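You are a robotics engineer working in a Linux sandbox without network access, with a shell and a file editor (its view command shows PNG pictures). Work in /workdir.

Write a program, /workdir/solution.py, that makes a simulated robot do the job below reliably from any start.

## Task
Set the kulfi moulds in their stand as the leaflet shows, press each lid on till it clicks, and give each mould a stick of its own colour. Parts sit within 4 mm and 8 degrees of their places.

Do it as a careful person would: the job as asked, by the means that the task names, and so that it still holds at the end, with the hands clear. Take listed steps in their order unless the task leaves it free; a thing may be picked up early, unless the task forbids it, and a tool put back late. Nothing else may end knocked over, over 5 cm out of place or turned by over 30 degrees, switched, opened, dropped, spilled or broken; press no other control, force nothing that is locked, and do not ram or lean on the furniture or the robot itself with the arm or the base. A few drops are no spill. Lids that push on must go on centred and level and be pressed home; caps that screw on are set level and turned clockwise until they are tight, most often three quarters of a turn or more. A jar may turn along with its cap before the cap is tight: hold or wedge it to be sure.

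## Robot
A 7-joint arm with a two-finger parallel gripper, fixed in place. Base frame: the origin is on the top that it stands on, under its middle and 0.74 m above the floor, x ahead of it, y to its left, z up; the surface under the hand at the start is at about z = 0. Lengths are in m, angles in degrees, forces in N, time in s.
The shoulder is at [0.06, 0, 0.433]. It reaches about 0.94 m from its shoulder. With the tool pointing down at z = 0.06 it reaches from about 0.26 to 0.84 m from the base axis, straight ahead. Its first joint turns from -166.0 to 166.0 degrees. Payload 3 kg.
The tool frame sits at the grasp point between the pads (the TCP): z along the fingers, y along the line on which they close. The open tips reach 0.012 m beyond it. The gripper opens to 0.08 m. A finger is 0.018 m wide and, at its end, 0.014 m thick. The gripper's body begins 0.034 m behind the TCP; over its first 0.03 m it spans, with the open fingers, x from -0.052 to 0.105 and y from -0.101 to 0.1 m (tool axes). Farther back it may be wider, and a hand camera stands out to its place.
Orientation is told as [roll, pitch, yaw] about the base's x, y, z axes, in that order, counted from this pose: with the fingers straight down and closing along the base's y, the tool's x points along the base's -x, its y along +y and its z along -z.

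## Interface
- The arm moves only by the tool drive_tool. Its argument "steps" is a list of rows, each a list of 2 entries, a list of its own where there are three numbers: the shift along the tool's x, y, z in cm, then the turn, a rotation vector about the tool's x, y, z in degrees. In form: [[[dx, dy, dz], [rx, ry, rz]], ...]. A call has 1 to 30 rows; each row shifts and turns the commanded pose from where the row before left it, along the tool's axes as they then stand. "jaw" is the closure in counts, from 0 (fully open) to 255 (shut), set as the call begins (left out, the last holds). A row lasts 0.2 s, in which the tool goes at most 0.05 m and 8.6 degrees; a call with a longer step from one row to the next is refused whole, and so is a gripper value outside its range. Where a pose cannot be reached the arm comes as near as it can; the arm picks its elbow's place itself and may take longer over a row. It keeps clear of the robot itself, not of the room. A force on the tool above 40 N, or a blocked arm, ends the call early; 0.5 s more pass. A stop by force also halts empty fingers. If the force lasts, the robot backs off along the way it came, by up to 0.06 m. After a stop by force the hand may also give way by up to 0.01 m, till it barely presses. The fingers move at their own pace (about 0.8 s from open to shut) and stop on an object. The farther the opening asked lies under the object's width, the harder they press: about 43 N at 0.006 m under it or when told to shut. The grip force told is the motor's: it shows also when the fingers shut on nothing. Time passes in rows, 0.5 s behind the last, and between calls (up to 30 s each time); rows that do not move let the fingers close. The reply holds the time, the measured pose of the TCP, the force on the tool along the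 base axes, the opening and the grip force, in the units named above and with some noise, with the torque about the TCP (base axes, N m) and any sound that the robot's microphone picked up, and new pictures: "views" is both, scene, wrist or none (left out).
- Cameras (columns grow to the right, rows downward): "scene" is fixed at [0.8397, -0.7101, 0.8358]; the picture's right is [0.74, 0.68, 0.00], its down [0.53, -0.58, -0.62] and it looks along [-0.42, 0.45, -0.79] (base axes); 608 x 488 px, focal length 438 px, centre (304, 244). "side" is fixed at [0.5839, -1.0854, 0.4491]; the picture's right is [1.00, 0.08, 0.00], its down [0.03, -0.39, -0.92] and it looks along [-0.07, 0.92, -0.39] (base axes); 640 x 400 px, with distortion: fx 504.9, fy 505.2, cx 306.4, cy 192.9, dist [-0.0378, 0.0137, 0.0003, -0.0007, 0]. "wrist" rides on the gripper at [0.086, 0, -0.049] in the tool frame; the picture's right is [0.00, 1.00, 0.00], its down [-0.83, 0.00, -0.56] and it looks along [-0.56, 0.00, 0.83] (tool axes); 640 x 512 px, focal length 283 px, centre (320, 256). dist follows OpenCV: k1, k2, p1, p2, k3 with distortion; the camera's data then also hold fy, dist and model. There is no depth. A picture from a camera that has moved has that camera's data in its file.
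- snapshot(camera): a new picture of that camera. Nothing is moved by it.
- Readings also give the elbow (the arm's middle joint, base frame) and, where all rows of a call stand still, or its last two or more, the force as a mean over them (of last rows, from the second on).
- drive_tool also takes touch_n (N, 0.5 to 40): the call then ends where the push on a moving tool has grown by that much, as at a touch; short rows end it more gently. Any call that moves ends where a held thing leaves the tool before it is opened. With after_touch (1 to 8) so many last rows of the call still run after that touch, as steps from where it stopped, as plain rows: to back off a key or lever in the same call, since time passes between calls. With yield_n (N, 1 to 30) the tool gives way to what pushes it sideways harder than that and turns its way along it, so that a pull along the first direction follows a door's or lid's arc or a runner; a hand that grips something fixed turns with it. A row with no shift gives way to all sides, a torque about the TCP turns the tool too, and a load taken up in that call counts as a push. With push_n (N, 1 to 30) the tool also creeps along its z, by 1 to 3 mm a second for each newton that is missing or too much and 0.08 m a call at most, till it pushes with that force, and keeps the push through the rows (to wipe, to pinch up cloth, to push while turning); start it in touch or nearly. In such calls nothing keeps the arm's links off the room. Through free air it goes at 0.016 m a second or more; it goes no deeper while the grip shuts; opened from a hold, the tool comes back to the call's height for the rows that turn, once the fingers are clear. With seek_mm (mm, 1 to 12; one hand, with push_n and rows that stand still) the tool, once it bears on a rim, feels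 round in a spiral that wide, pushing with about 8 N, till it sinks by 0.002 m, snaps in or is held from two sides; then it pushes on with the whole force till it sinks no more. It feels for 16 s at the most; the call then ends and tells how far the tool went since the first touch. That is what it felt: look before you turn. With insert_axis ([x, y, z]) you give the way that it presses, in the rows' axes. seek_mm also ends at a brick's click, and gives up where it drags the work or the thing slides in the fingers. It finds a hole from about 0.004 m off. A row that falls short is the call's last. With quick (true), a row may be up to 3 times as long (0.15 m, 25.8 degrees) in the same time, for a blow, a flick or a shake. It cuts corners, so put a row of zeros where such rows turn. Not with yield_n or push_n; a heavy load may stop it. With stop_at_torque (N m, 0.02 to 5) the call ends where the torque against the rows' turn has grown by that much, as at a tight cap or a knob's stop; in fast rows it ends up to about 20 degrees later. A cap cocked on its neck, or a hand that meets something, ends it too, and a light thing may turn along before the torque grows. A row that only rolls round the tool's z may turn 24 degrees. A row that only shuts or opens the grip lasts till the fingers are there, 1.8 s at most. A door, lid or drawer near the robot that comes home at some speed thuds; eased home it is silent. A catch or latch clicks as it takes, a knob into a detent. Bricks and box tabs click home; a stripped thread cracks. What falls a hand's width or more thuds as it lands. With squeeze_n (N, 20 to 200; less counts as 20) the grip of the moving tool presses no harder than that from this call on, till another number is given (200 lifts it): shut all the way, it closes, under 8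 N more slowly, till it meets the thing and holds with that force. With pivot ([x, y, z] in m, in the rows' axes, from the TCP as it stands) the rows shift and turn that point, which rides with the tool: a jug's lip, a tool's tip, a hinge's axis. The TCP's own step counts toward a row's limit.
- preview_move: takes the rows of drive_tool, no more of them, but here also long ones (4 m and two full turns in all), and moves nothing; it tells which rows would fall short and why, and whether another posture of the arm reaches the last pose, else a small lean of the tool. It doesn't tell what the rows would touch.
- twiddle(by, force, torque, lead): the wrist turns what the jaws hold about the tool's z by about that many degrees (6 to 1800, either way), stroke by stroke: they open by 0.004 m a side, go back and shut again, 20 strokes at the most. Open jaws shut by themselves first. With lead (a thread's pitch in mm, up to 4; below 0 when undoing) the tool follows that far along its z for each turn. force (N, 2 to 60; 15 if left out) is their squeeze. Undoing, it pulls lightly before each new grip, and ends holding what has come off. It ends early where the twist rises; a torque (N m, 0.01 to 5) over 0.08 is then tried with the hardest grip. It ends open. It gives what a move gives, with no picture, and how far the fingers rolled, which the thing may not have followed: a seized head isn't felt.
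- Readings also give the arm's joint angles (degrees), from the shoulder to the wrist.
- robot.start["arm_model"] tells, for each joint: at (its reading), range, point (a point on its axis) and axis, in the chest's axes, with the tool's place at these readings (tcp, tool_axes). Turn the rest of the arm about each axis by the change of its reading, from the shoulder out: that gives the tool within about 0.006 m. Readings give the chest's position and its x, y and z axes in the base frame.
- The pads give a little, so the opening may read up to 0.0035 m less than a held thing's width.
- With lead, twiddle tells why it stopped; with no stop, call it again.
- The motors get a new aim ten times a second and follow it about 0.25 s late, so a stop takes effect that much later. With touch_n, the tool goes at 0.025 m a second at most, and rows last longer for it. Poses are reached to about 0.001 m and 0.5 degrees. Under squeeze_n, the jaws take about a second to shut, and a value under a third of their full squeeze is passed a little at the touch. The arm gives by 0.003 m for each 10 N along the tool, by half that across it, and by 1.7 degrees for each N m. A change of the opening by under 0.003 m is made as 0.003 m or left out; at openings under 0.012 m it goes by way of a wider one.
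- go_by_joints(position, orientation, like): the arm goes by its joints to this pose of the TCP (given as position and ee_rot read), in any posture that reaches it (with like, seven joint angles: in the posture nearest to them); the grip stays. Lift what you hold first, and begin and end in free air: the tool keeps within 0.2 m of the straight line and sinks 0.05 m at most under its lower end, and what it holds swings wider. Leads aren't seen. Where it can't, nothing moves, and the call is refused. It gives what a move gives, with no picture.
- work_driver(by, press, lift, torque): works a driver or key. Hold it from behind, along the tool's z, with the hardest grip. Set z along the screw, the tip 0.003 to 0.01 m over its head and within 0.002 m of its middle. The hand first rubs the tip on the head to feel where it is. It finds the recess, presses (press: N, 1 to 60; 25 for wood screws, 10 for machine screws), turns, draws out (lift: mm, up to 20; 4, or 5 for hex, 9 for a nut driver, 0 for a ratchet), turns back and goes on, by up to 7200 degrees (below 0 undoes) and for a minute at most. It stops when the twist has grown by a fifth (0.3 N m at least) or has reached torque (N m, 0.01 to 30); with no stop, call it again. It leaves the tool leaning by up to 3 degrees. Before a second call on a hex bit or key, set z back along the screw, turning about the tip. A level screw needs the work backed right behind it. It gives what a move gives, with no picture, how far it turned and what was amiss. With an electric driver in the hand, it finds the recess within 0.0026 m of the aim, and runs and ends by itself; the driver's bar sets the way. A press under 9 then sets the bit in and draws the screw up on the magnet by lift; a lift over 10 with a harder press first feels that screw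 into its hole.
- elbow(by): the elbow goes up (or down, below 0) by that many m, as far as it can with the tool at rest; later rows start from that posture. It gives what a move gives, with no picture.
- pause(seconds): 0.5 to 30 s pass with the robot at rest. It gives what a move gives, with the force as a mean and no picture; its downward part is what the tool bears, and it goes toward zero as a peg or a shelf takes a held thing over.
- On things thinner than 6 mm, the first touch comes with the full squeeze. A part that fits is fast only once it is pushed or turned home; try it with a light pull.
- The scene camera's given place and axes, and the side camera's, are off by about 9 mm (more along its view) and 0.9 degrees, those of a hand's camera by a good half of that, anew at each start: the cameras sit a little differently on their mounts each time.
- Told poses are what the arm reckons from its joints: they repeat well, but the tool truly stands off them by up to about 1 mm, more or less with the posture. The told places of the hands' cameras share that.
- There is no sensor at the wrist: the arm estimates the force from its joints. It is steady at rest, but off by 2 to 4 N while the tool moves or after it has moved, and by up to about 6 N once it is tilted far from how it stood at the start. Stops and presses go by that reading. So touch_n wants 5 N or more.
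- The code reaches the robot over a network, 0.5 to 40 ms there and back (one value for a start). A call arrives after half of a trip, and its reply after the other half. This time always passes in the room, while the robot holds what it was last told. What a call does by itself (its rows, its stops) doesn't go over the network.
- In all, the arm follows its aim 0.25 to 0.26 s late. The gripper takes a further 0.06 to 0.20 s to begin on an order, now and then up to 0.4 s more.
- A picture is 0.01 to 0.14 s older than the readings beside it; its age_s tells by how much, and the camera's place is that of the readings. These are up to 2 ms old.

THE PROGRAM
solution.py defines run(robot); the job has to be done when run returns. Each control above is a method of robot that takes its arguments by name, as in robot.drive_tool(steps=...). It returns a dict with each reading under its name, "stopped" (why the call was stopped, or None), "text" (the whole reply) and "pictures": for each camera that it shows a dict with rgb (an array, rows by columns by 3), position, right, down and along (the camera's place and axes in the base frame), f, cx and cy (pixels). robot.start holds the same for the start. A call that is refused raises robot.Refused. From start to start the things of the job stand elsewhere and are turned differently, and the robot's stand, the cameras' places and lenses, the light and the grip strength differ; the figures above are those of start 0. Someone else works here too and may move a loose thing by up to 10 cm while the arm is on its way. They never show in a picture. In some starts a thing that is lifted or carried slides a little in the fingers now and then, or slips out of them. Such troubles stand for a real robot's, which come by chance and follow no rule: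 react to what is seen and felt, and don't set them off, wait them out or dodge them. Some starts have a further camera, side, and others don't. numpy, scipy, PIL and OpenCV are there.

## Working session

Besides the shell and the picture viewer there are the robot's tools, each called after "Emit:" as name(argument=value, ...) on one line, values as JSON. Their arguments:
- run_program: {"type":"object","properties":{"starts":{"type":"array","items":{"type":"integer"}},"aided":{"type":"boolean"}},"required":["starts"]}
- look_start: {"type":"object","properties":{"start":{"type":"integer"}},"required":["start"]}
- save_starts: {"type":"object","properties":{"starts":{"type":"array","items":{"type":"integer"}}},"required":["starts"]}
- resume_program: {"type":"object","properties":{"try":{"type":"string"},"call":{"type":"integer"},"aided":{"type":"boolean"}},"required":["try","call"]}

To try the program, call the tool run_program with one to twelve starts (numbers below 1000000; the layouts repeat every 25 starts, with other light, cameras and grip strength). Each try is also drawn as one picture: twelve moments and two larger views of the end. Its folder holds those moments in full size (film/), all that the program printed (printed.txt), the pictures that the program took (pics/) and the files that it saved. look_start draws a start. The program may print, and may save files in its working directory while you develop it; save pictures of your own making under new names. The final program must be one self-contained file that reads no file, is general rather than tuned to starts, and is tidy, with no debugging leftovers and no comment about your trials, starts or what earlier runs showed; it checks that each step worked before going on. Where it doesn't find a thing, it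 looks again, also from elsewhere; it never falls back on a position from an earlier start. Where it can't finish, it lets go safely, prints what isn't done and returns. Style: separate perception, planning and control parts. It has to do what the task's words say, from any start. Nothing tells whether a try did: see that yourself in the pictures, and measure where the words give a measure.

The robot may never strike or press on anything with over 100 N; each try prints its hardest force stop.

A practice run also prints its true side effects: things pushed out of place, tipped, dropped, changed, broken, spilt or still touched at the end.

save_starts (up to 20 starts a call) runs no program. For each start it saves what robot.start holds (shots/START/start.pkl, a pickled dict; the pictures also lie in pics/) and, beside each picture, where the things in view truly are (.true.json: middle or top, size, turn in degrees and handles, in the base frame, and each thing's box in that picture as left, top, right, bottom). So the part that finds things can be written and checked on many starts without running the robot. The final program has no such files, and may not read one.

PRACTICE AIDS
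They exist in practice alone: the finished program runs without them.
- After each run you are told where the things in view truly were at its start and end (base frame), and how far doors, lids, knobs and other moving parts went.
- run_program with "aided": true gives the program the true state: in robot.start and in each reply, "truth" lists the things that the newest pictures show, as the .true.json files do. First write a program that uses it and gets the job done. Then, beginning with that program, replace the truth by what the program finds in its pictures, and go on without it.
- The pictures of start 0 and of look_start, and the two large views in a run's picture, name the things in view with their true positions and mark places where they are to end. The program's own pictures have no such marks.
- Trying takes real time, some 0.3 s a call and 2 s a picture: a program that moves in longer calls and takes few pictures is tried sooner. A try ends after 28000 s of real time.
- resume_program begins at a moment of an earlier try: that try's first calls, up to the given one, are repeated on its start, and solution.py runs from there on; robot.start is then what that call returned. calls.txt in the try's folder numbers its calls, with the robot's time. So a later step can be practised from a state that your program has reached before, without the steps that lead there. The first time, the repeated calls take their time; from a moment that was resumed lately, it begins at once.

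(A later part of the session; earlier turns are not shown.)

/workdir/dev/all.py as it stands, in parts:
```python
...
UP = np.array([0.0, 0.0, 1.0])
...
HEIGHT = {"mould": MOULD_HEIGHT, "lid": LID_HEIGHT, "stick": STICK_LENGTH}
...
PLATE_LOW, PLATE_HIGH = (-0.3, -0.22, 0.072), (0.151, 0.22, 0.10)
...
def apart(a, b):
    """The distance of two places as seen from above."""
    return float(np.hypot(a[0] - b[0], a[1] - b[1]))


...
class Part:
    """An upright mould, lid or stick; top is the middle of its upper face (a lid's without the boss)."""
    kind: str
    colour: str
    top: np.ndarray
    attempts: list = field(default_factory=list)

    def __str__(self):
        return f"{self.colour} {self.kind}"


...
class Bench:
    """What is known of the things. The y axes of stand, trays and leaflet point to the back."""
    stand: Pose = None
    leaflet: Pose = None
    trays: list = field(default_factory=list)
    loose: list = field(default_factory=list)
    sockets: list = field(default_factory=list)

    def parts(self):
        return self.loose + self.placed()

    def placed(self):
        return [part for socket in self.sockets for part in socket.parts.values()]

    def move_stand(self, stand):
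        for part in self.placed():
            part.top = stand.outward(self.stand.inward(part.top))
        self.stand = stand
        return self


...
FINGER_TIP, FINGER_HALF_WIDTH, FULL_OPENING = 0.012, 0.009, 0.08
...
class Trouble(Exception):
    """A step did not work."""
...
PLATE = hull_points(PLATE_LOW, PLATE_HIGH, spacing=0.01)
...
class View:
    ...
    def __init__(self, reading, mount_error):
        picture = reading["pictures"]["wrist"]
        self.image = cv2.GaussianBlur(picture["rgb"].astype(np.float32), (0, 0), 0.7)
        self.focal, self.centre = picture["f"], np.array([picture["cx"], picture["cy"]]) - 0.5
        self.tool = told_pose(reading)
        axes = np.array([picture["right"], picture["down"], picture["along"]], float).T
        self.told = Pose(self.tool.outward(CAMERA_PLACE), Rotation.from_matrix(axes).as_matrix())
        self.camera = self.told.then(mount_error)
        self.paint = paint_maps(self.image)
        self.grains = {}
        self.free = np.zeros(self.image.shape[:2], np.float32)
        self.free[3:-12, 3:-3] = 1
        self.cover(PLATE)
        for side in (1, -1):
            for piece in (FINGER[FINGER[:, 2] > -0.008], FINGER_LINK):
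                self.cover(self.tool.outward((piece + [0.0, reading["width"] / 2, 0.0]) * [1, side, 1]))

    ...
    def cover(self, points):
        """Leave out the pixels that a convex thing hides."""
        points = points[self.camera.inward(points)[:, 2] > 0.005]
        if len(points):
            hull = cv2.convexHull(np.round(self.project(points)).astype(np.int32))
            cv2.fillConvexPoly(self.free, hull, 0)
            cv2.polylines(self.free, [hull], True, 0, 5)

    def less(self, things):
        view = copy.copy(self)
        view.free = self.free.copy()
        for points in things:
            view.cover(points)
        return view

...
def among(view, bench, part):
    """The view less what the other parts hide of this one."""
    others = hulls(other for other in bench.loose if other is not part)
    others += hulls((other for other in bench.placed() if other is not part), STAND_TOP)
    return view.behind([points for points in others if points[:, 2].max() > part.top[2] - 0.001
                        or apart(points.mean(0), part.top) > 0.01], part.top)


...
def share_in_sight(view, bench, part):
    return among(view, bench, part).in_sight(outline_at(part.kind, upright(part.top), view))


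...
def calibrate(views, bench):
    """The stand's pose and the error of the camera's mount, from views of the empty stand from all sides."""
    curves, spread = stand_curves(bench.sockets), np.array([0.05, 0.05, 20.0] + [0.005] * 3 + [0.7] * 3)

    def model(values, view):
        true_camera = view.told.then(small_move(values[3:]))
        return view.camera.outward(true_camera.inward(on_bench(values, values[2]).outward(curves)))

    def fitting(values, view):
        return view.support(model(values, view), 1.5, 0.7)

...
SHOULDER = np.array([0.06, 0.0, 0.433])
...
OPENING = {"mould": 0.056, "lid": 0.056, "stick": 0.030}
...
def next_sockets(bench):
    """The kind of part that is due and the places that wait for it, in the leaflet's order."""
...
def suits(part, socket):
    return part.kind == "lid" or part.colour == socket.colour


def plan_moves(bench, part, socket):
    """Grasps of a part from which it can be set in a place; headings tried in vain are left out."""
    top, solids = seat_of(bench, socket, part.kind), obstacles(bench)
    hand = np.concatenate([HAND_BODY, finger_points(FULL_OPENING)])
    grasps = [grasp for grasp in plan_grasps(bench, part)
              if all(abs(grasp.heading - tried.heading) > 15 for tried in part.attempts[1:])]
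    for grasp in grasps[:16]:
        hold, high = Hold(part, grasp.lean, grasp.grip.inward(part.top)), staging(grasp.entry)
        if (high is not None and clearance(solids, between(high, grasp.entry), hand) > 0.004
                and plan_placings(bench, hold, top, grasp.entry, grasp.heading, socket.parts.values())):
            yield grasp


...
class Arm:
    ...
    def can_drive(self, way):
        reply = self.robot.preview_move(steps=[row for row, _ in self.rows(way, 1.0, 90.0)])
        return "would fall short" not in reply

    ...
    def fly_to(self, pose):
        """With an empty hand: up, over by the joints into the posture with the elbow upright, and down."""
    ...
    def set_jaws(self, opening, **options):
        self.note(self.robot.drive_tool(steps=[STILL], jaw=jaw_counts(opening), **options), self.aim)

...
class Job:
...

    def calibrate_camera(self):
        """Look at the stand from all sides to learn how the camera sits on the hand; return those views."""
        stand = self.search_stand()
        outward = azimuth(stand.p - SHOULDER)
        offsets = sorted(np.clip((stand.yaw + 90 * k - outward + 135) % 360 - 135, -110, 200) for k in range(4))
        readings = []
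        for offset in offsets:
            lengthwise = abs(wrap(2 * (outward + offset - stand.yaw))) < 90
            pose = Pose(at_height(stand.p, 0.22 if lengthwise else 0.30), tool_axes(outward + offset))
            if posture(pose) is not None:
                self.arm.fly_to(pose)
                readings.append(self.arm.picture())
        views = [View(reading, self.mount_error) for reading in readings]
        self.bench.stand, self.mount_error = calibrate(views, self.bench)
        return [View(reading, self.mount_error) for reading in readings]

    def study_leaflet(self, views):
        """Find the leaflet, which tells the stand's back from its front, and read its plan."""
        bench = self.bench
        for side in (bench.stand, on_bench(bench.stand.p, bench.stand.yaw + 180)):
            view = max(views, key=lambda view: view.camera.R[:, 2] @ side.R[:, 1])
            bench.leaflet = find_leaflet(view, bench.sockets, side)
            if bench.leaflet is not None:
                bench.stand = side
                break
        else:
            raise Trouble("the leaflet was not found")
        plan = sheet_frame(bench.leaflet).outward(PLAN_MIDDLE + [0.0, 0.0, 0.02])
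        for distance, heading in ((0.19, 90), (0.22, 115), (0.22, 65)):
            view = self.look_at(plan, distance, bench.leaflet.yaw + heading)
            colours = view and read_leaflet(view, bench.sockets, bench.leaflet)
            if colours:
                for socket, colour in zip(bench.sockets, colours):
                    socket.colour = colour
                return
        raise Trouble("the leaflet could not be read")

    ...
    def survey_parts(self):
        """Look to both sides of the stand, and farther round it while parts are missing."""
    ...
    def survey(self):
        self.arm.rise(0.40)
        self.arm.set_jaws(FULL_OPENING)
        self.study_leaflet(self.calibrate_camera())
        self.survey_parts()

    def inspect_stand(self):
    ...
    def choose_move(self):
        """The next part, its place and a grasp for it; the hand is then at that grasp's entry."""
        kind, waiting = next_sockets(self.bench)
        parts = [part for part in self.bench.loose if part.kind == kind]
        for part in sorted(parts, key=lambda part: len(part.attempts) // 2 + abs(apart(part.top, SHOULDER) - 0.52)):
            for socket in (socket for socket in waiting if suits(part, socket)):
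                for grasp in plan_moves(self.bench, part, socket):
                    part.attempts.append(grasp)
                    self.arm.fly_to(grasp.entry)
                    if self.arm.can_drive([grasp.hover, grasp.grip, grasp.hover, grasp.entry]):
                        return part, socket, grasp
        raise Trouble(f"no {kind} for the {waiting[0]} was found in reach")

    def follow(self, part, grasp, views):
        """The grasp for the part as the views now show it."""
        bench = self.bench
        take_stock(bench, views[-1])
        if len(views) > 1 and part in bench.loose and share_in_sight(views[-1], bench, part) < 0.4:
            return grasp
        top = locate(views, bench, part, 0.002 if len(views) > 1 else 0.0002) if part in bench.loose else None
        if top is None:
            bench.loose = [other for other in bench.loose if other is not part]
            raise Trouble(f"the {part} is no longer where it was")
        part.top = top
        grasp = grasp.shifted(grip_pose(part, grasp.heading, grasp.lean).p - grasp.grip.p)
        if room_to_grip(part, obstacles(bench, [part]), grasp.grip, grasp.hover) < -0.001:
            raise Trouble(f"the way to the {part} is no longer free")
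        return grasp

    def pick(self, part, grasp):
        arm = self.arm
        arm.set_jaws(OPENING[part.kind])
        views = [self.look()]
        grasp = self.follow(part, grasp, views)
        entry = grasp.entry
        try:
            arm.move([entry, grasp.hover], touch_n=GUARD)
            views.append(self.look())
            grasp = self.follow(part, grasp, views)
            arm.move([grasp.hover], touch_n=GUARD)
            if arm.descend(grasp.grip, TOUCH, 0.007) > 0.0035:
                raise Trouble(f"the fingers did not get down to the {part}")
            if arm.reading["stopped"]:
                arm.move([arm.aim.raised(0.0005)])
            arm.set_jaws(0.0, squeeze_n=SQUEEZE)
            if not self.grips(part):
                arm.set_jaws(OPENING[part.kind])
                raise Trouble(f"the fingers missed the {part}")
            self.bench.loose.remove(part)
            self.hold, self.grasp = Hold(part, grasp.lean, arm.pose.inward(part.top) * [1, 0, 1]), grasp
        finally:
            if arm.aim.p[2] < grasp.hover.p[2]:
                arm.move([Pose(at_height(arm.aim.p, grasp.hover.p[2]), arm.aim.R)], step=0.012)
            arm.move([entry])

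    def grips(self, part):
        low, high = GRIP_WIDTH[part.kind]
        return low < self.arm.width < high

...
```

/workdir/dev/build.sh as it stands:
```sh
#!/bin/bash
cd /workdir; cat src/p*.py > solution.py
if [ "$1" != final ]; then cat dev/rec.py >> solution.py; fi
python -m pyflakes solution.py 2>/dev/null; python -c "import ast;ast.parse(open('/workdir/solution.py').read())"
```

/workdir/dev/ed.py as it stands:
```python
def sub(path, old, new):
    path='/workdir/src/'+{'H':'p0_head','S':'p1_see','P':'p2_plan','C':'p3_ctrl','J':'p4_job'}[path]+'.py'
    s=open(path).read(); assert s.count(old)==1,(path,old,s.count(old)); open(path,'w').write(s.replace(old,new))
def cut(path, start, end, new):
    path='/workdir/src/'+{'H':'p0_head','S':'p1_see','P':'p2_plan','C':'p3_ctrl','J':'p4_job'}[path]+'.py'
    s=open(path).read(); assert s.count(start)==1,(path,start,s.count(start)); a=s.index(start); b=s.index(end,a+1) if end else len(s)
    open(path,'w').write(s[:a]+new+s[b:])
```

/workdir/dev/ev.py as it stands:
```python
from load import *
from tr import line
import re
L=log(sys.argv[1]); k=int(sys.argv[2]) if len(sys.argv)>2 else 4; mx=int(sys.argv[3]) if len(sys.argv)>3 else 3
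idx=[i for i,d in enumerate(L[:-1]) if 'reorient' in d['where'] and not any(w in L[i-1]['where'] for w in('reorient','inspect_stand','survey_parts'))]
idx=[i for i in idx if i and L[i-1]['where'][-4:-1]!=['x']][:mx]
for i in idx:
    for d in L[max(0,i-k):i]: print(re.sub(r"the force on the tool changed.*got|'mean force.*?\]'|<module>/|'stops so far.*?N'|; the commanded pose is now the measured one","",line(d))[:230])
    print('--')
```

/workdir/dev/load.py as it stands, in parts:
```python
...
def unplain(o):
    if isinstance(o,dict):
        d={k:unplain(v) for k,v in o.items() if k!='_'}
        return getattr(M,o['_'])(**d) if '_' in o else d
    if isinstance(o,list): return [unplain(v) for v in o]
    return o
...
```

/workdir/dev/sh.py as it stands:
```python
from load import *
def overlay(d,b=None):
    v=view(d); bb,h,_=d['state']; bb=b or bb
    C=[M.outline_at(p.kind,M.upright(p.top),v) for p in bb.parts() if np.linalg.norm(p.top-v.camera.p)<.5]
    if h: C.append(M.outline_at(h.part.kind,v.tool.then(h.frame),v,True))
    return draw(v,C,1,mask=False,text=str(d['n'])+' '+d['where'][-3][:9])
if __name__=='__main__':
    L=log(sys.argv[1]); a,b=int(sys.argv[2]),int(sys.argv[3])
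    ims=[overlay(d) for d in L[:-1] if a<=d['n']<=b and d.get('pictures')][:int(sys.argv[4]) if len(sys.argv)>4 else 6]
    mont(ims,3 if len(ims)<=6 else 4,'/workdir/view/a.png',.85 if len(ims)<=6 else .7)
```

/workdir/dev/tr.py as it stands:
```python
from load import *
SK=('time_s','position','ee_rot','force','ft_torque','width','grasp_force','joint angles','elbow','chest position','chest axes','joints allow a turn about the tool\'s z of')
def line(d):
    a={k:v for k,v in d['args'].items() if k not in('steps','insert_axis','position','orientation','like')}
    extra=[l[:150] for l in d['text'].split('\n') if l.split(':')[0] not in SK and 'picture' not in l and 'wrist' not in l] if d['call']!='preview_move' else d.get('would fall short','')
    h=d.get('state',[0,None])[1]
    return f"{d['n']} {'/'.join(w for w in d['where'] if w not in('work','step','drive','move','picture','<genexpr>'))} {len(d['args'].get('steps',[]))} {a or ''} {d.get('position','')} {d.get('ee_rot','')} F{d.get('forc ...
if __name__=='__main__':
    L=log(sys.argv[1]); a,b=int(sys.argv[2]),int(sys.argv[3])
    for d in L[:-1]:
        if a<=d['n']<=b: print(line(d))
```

View /workdir/view/a.png

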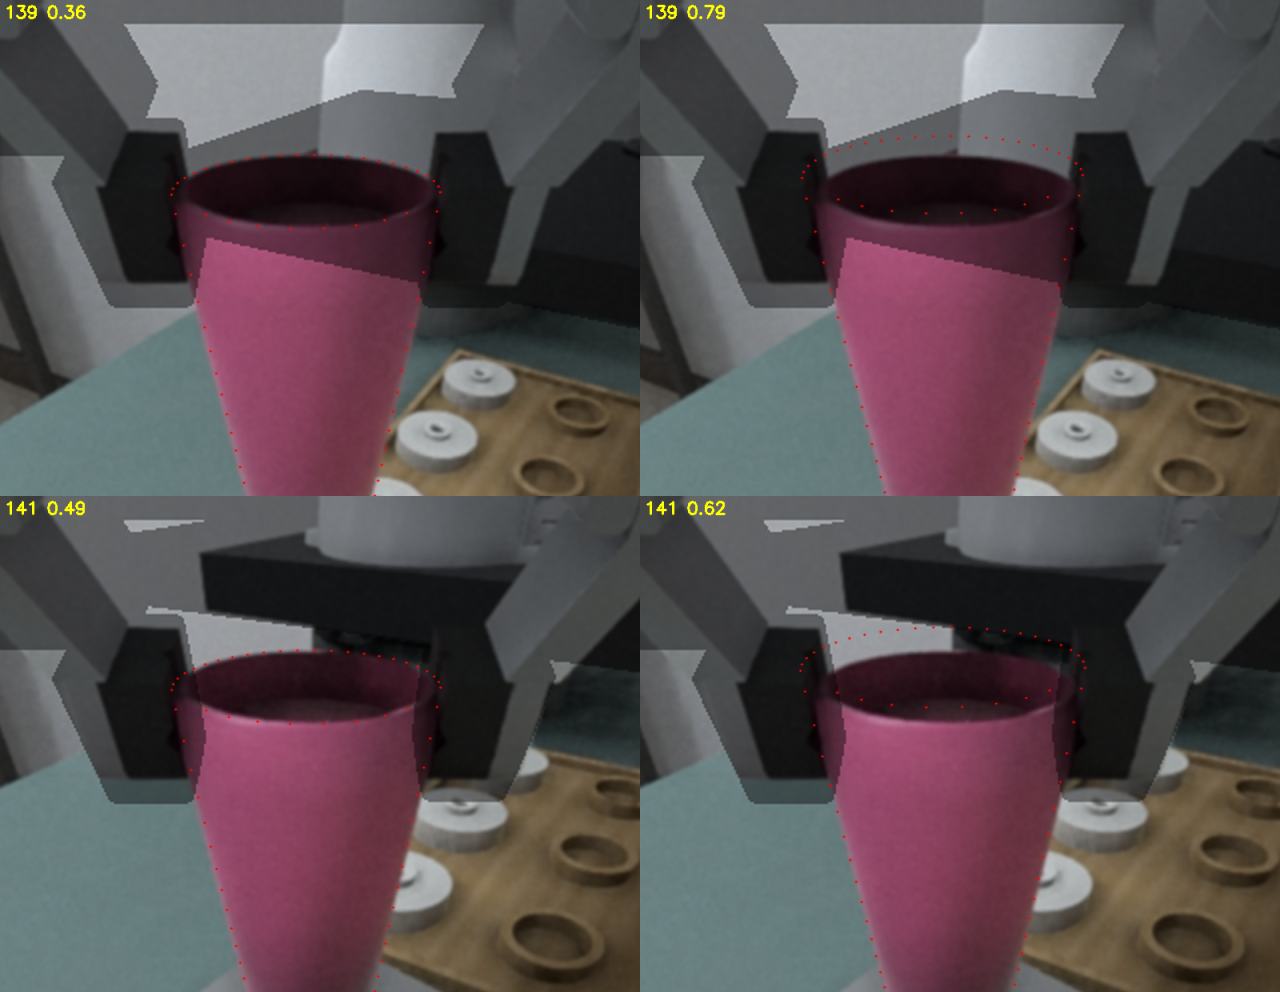

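```bash
cd /workdir/dev && cat > e2.py <<'EOF'
from ed import *
sub('S',"        self.cover(PLATE)\n","")
sub('S','''    """The view less what the other parts hide of this one."""
    others =''','''    """The view less what the other parts and the robot's plate hide of this one."""
    ends = np.array([view.camera.p, part.top - min(HEIGHT[part.kind], 0.04) * UP])
    if (ends.min(0) < np.add(PLATE_HIGH, 0.02)).all() and (ends.max(0) > np.subtract(PLATE_LOW, 0.02)).all():
        view = view.less([PLATE])
    others =''')
sub('S',"[0.05, 0.05, 20.0] + [0.005] * 3 + [0.7] * 3)","[0.05, 0.05, 20.0, 0.005, 0.005, 0.009, 0.7, 0.7, 0.7])")
sub('H',"    top: np.ndarray\n    attempts: list = field(default_factory=list)\n","    top: np.ndarray\n")
sub('H',"    sockets: list = field(default_factory=list)\n\n    def parts","    sockets: list = field(default_factory=list)\n    attempts: list = field(default_factory=list)\n\n    def parts")
sub('H',"    def move_stand(self, stand):",'''    def headings_tried(self, part):
        return [heading for top, heading in self.attempts if np.linalg.norm(top - part.top) < 0.01]

    def move_stand(self, stand):''')
sub('P',"if all(abs(grasp.heading - tried.heading) > 15 for tried in part.attempts[1:])]","if all(abs(grasp.heading - tried) > 15 for tried in bench.headings_tried(part)[1:])]")
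cut('J',"        kind, waiting = next_sockets(self.bench)\n        parts =","    def follow",'''        bench = self.bench
        kind, waiting = next_sockets(bench)

        def hardship(part):
            return len(bench.headings_tried(part)) // 2 + abs(apart(part.top, SHOULDER) - 0.52)

        for part in sorted((part for part in bench.loose if part.kind == kind), key=hardship):
            for socket in (socket for socket in waiting if suits(part, socket)):
                for grasp in plan_moves(bench, part, socket):
                    bench.attempts.append((part.top, grasp.heading))
                    self.arm.fly_to(grasp.entry)
                    if self.arm.can_drive([grasp.hover, grasp.grip, grasp.hover, grasp.entry]):
                        return part, socket, grasp
        raise Trouble(f"no {kind} for the {waiting[0]} was found in reach")

''')
sub('J',"        if len(views) > 1 and part in bench.loose and share_in_sight(views[-1], bench, part) < 0.4:","        if part in bench.loose and share_in_sight(views[-1], bench, part) < 0.5:")
sub('J','''            if not self.grips(part):
                arm.set_jaws(OPENING[part.kind])
                raise Trouble(f"the fingers missed the {part}")
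            self.bench.loose.remove(part)
''','''            self.bench.loose.remove(part)
            if not self.grips(part):
                arm.set_jaws(OPENING[part.kind])
                raise Trouble(f"the fingers missed the {part}")
''')
sub('J','''    def calibrate_camera(self):''','''    def calibrate_camera(self, rise):''')
sub('J',"0.22 if lengthwise else 0.30), tool_axes","rise + (0.22 if lengthwise else 0.30)), tool_axes")
sub('J','''        self.arm.rise(0.40)
        self.arm.set_jaws(FULL_OPENING)
        self.study_leaflet(self.calibrate_camera())
        self.survey_parts()
''','''        """Learn where everything is; each new attempt looks from a little higher."""
        self.arm.rise(0.40)
        self.arm.set_jaws(FULL_OPENING)
        for rise in (0.0, 0.03, 0.06, 0.09):
            try:
                self.study_leaflet(self.calibrate_camera(rise))
                return self.survey_parts()
            except Trouble as trouble:
                print(f"Looking again: {trouble}")
                self.bench.stand = None
        raise Trouble("the things were not found")
''')
EOF
python e2.py; sed -i "s/d={k:unplain(v) for k,v in o.items() if k!='_'}/d={k:unplain(v) for k,v in o.items() if k!='_' and not (k=='attempts' and o.get('_')=='Part')}/" load.py; python ev.py 014_start14 5 4; ./build.sh
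```

```text
309 pick 1  [0.174, 0.1071, 0.029] [0.1, 31.9, -6.2] F[0.8, 0.6, 0.4] w0.0556 
310 pick/set_jaws 1 {'jaw': 255, 'squeeze_n': 30} [0.1738, 0.1072, 0.0295] [0.0, 31.9, -6.2] F[0.2, 0.1, 0.0] w0.0 []
311 pick/set_jaws 1 {'jaw': 77} [0.1738, 0.1071, 0.0294] [0.0, 31.9, -6.2] F[0.2, 0.1, -0.1] w0.056 []
312 pick 2  [0.1738, 0.1075, 0.0529] [0.1, 31.8, -6.2] F[0.9, 0.0, -0.5] w0.056 
313 pick 4  [0.2316, 0.1619, 0.161] [-0.1, 31.9, -6.2] F[0.5, -0.1, -0.8] w0.056 
--
321 choose_move/fly_to 0  [0.2314, 0.1624, 0.3201] [0.1, 32.1, -6.5] F[-0.7, 0.8, -1.4] w0.0798 
322 choose_move/fly_to 5  [0.2319, 0.1615, 0.1603] [0.2, 32.3, -6.4] F[-0.4, 0.8, -1.0] w0.0798 
323 choose_move/can_drive 4    F w 
324 pick/set_jaws 1 {'jaw': 77} [0.2316, 0.1614, 0.1602] [-0.2, 31.9, -6.6] F[0.7, 1.8, -1.1] w0.056 []
325 pick/look 1 {'views': 'wrist'} [0.2316, 0.1614, 0.1602] [-0.2, 31.9, -6.6] F[0.7, 1.7, -1.2] w0.056 []
--
430 choose_move/fly_to 0  [0.2396, 0.3557, 0.3196] [0.2, -0.2, 83.0] F[0.8, 0.1, 0.9] w0.0301 
431 choose_move/fly_to 2  [0.2392, 0.3569, 0.2498] [0.1, -0.2, 83.0] F[0.9, 0.7, -1.9] w0.0301 
432 choose_move/can_drive 4    F w 
433 pick/set_jaws 1 {'jaw': 159} [0.2392, 0.3568, 0.2498] [0.2, -0.2, 83.0] F[1.0, 0.9, -1.9] w0.0301 []
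434 pick/look 1 {'views': 'wrist'} [0.2392, 0.3568, 0.2498] [0.1, -0.2, 83.0] F[0.9, 0.7, -1.8] w0.0301 []
--
449 choose_move/fly_to 0  [0.2374, 0.3569, 0.3199] [-0.2, 0.1, 83.5] F[0.8, 0.7, 1.1] w0.0798 
450 choose_move/fly_to 2  [0.2384, 0.357, 0.2503] [-0.1, 0.2, 83.5] F[0.3, 0.2, -0.8] w0.0798 
451 choose_move/can_drive 4    F w 
452 pick/set_jaws 1 {'jaw': 159} [0.2377, 0.3572, 0.2502] [-0.1, 0.1, 83.5] F[0.1, -0.2, -0.8] w0.0311 []
453 pick/look 1 {'views': 'wrist'} [0.2377, 0.3572, 0.2503] [-0.1, 0.1, 83.5] F[0.0, -0.3, -0.9] w0.0311 []
--
```

```bash
cd /workdir/dev && python tr.py 014_start14 303 309 | cut -c1-330; python sh.py 014_start14 300 336 6
```

```text
303 <module>/pick/set_jaws 1 {'jaw': 77} [0.2315, 0.163, 0.1601] [0.1, 31.9, -6.1] F[-0.6, 1.3, 0.1] w0.0556 ['mean force: [-0.44, 1.27, 0.12]']
304 pick/look 1 {'views': 'wrist'} [0.2316, 0.163, 0.1601] [0.1, 31.9, -6.1] F[-0.5, 1.3, 0.1] w0.0556 ['mean force: [-0.44, 1.3, 0.13]']
305 pick 5 {'touch_n': 8} [0.1739, 0.1072, 0.0527] [0.1, 31.9, -6.1] F[2.2, 0.9, -0.6] w0.0556 
306 pick/look 1 {'views': 'wrist'} [0.1738, 0.1072, 0.0528] [0.1, 31.9, -6.1] F[2.0, 0.9, -0.7] w0.0556 ['mean force: [2.08, 0.92, -0.66]']
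307 pick 1 {'touch_n': 8} [0.1738, 0.1072, 0.0528] [0.1, 31.9, -6.2] F[2.0, 1.0, -0.6] w0.0556 ['mean force: [2.07, 0.94, -0.67]']
308 pick/descend 9 {'touch_n': 6} [0.174, 0.1071, 0.029] [0.0, 31.9, -6.2] F[0.7, 0.6, 0.2] w0.0556 ["stopped in row 9: the force on the tool changed by as much as was asked; the commanded pose now lies on the row's line, as far along as the tool got"]
309 pick 1  [0.174, 0.1071, 0.029] [0.1, 31.9, -6.2] F[0.8, 0.6, 0.4] w0.0556 
```

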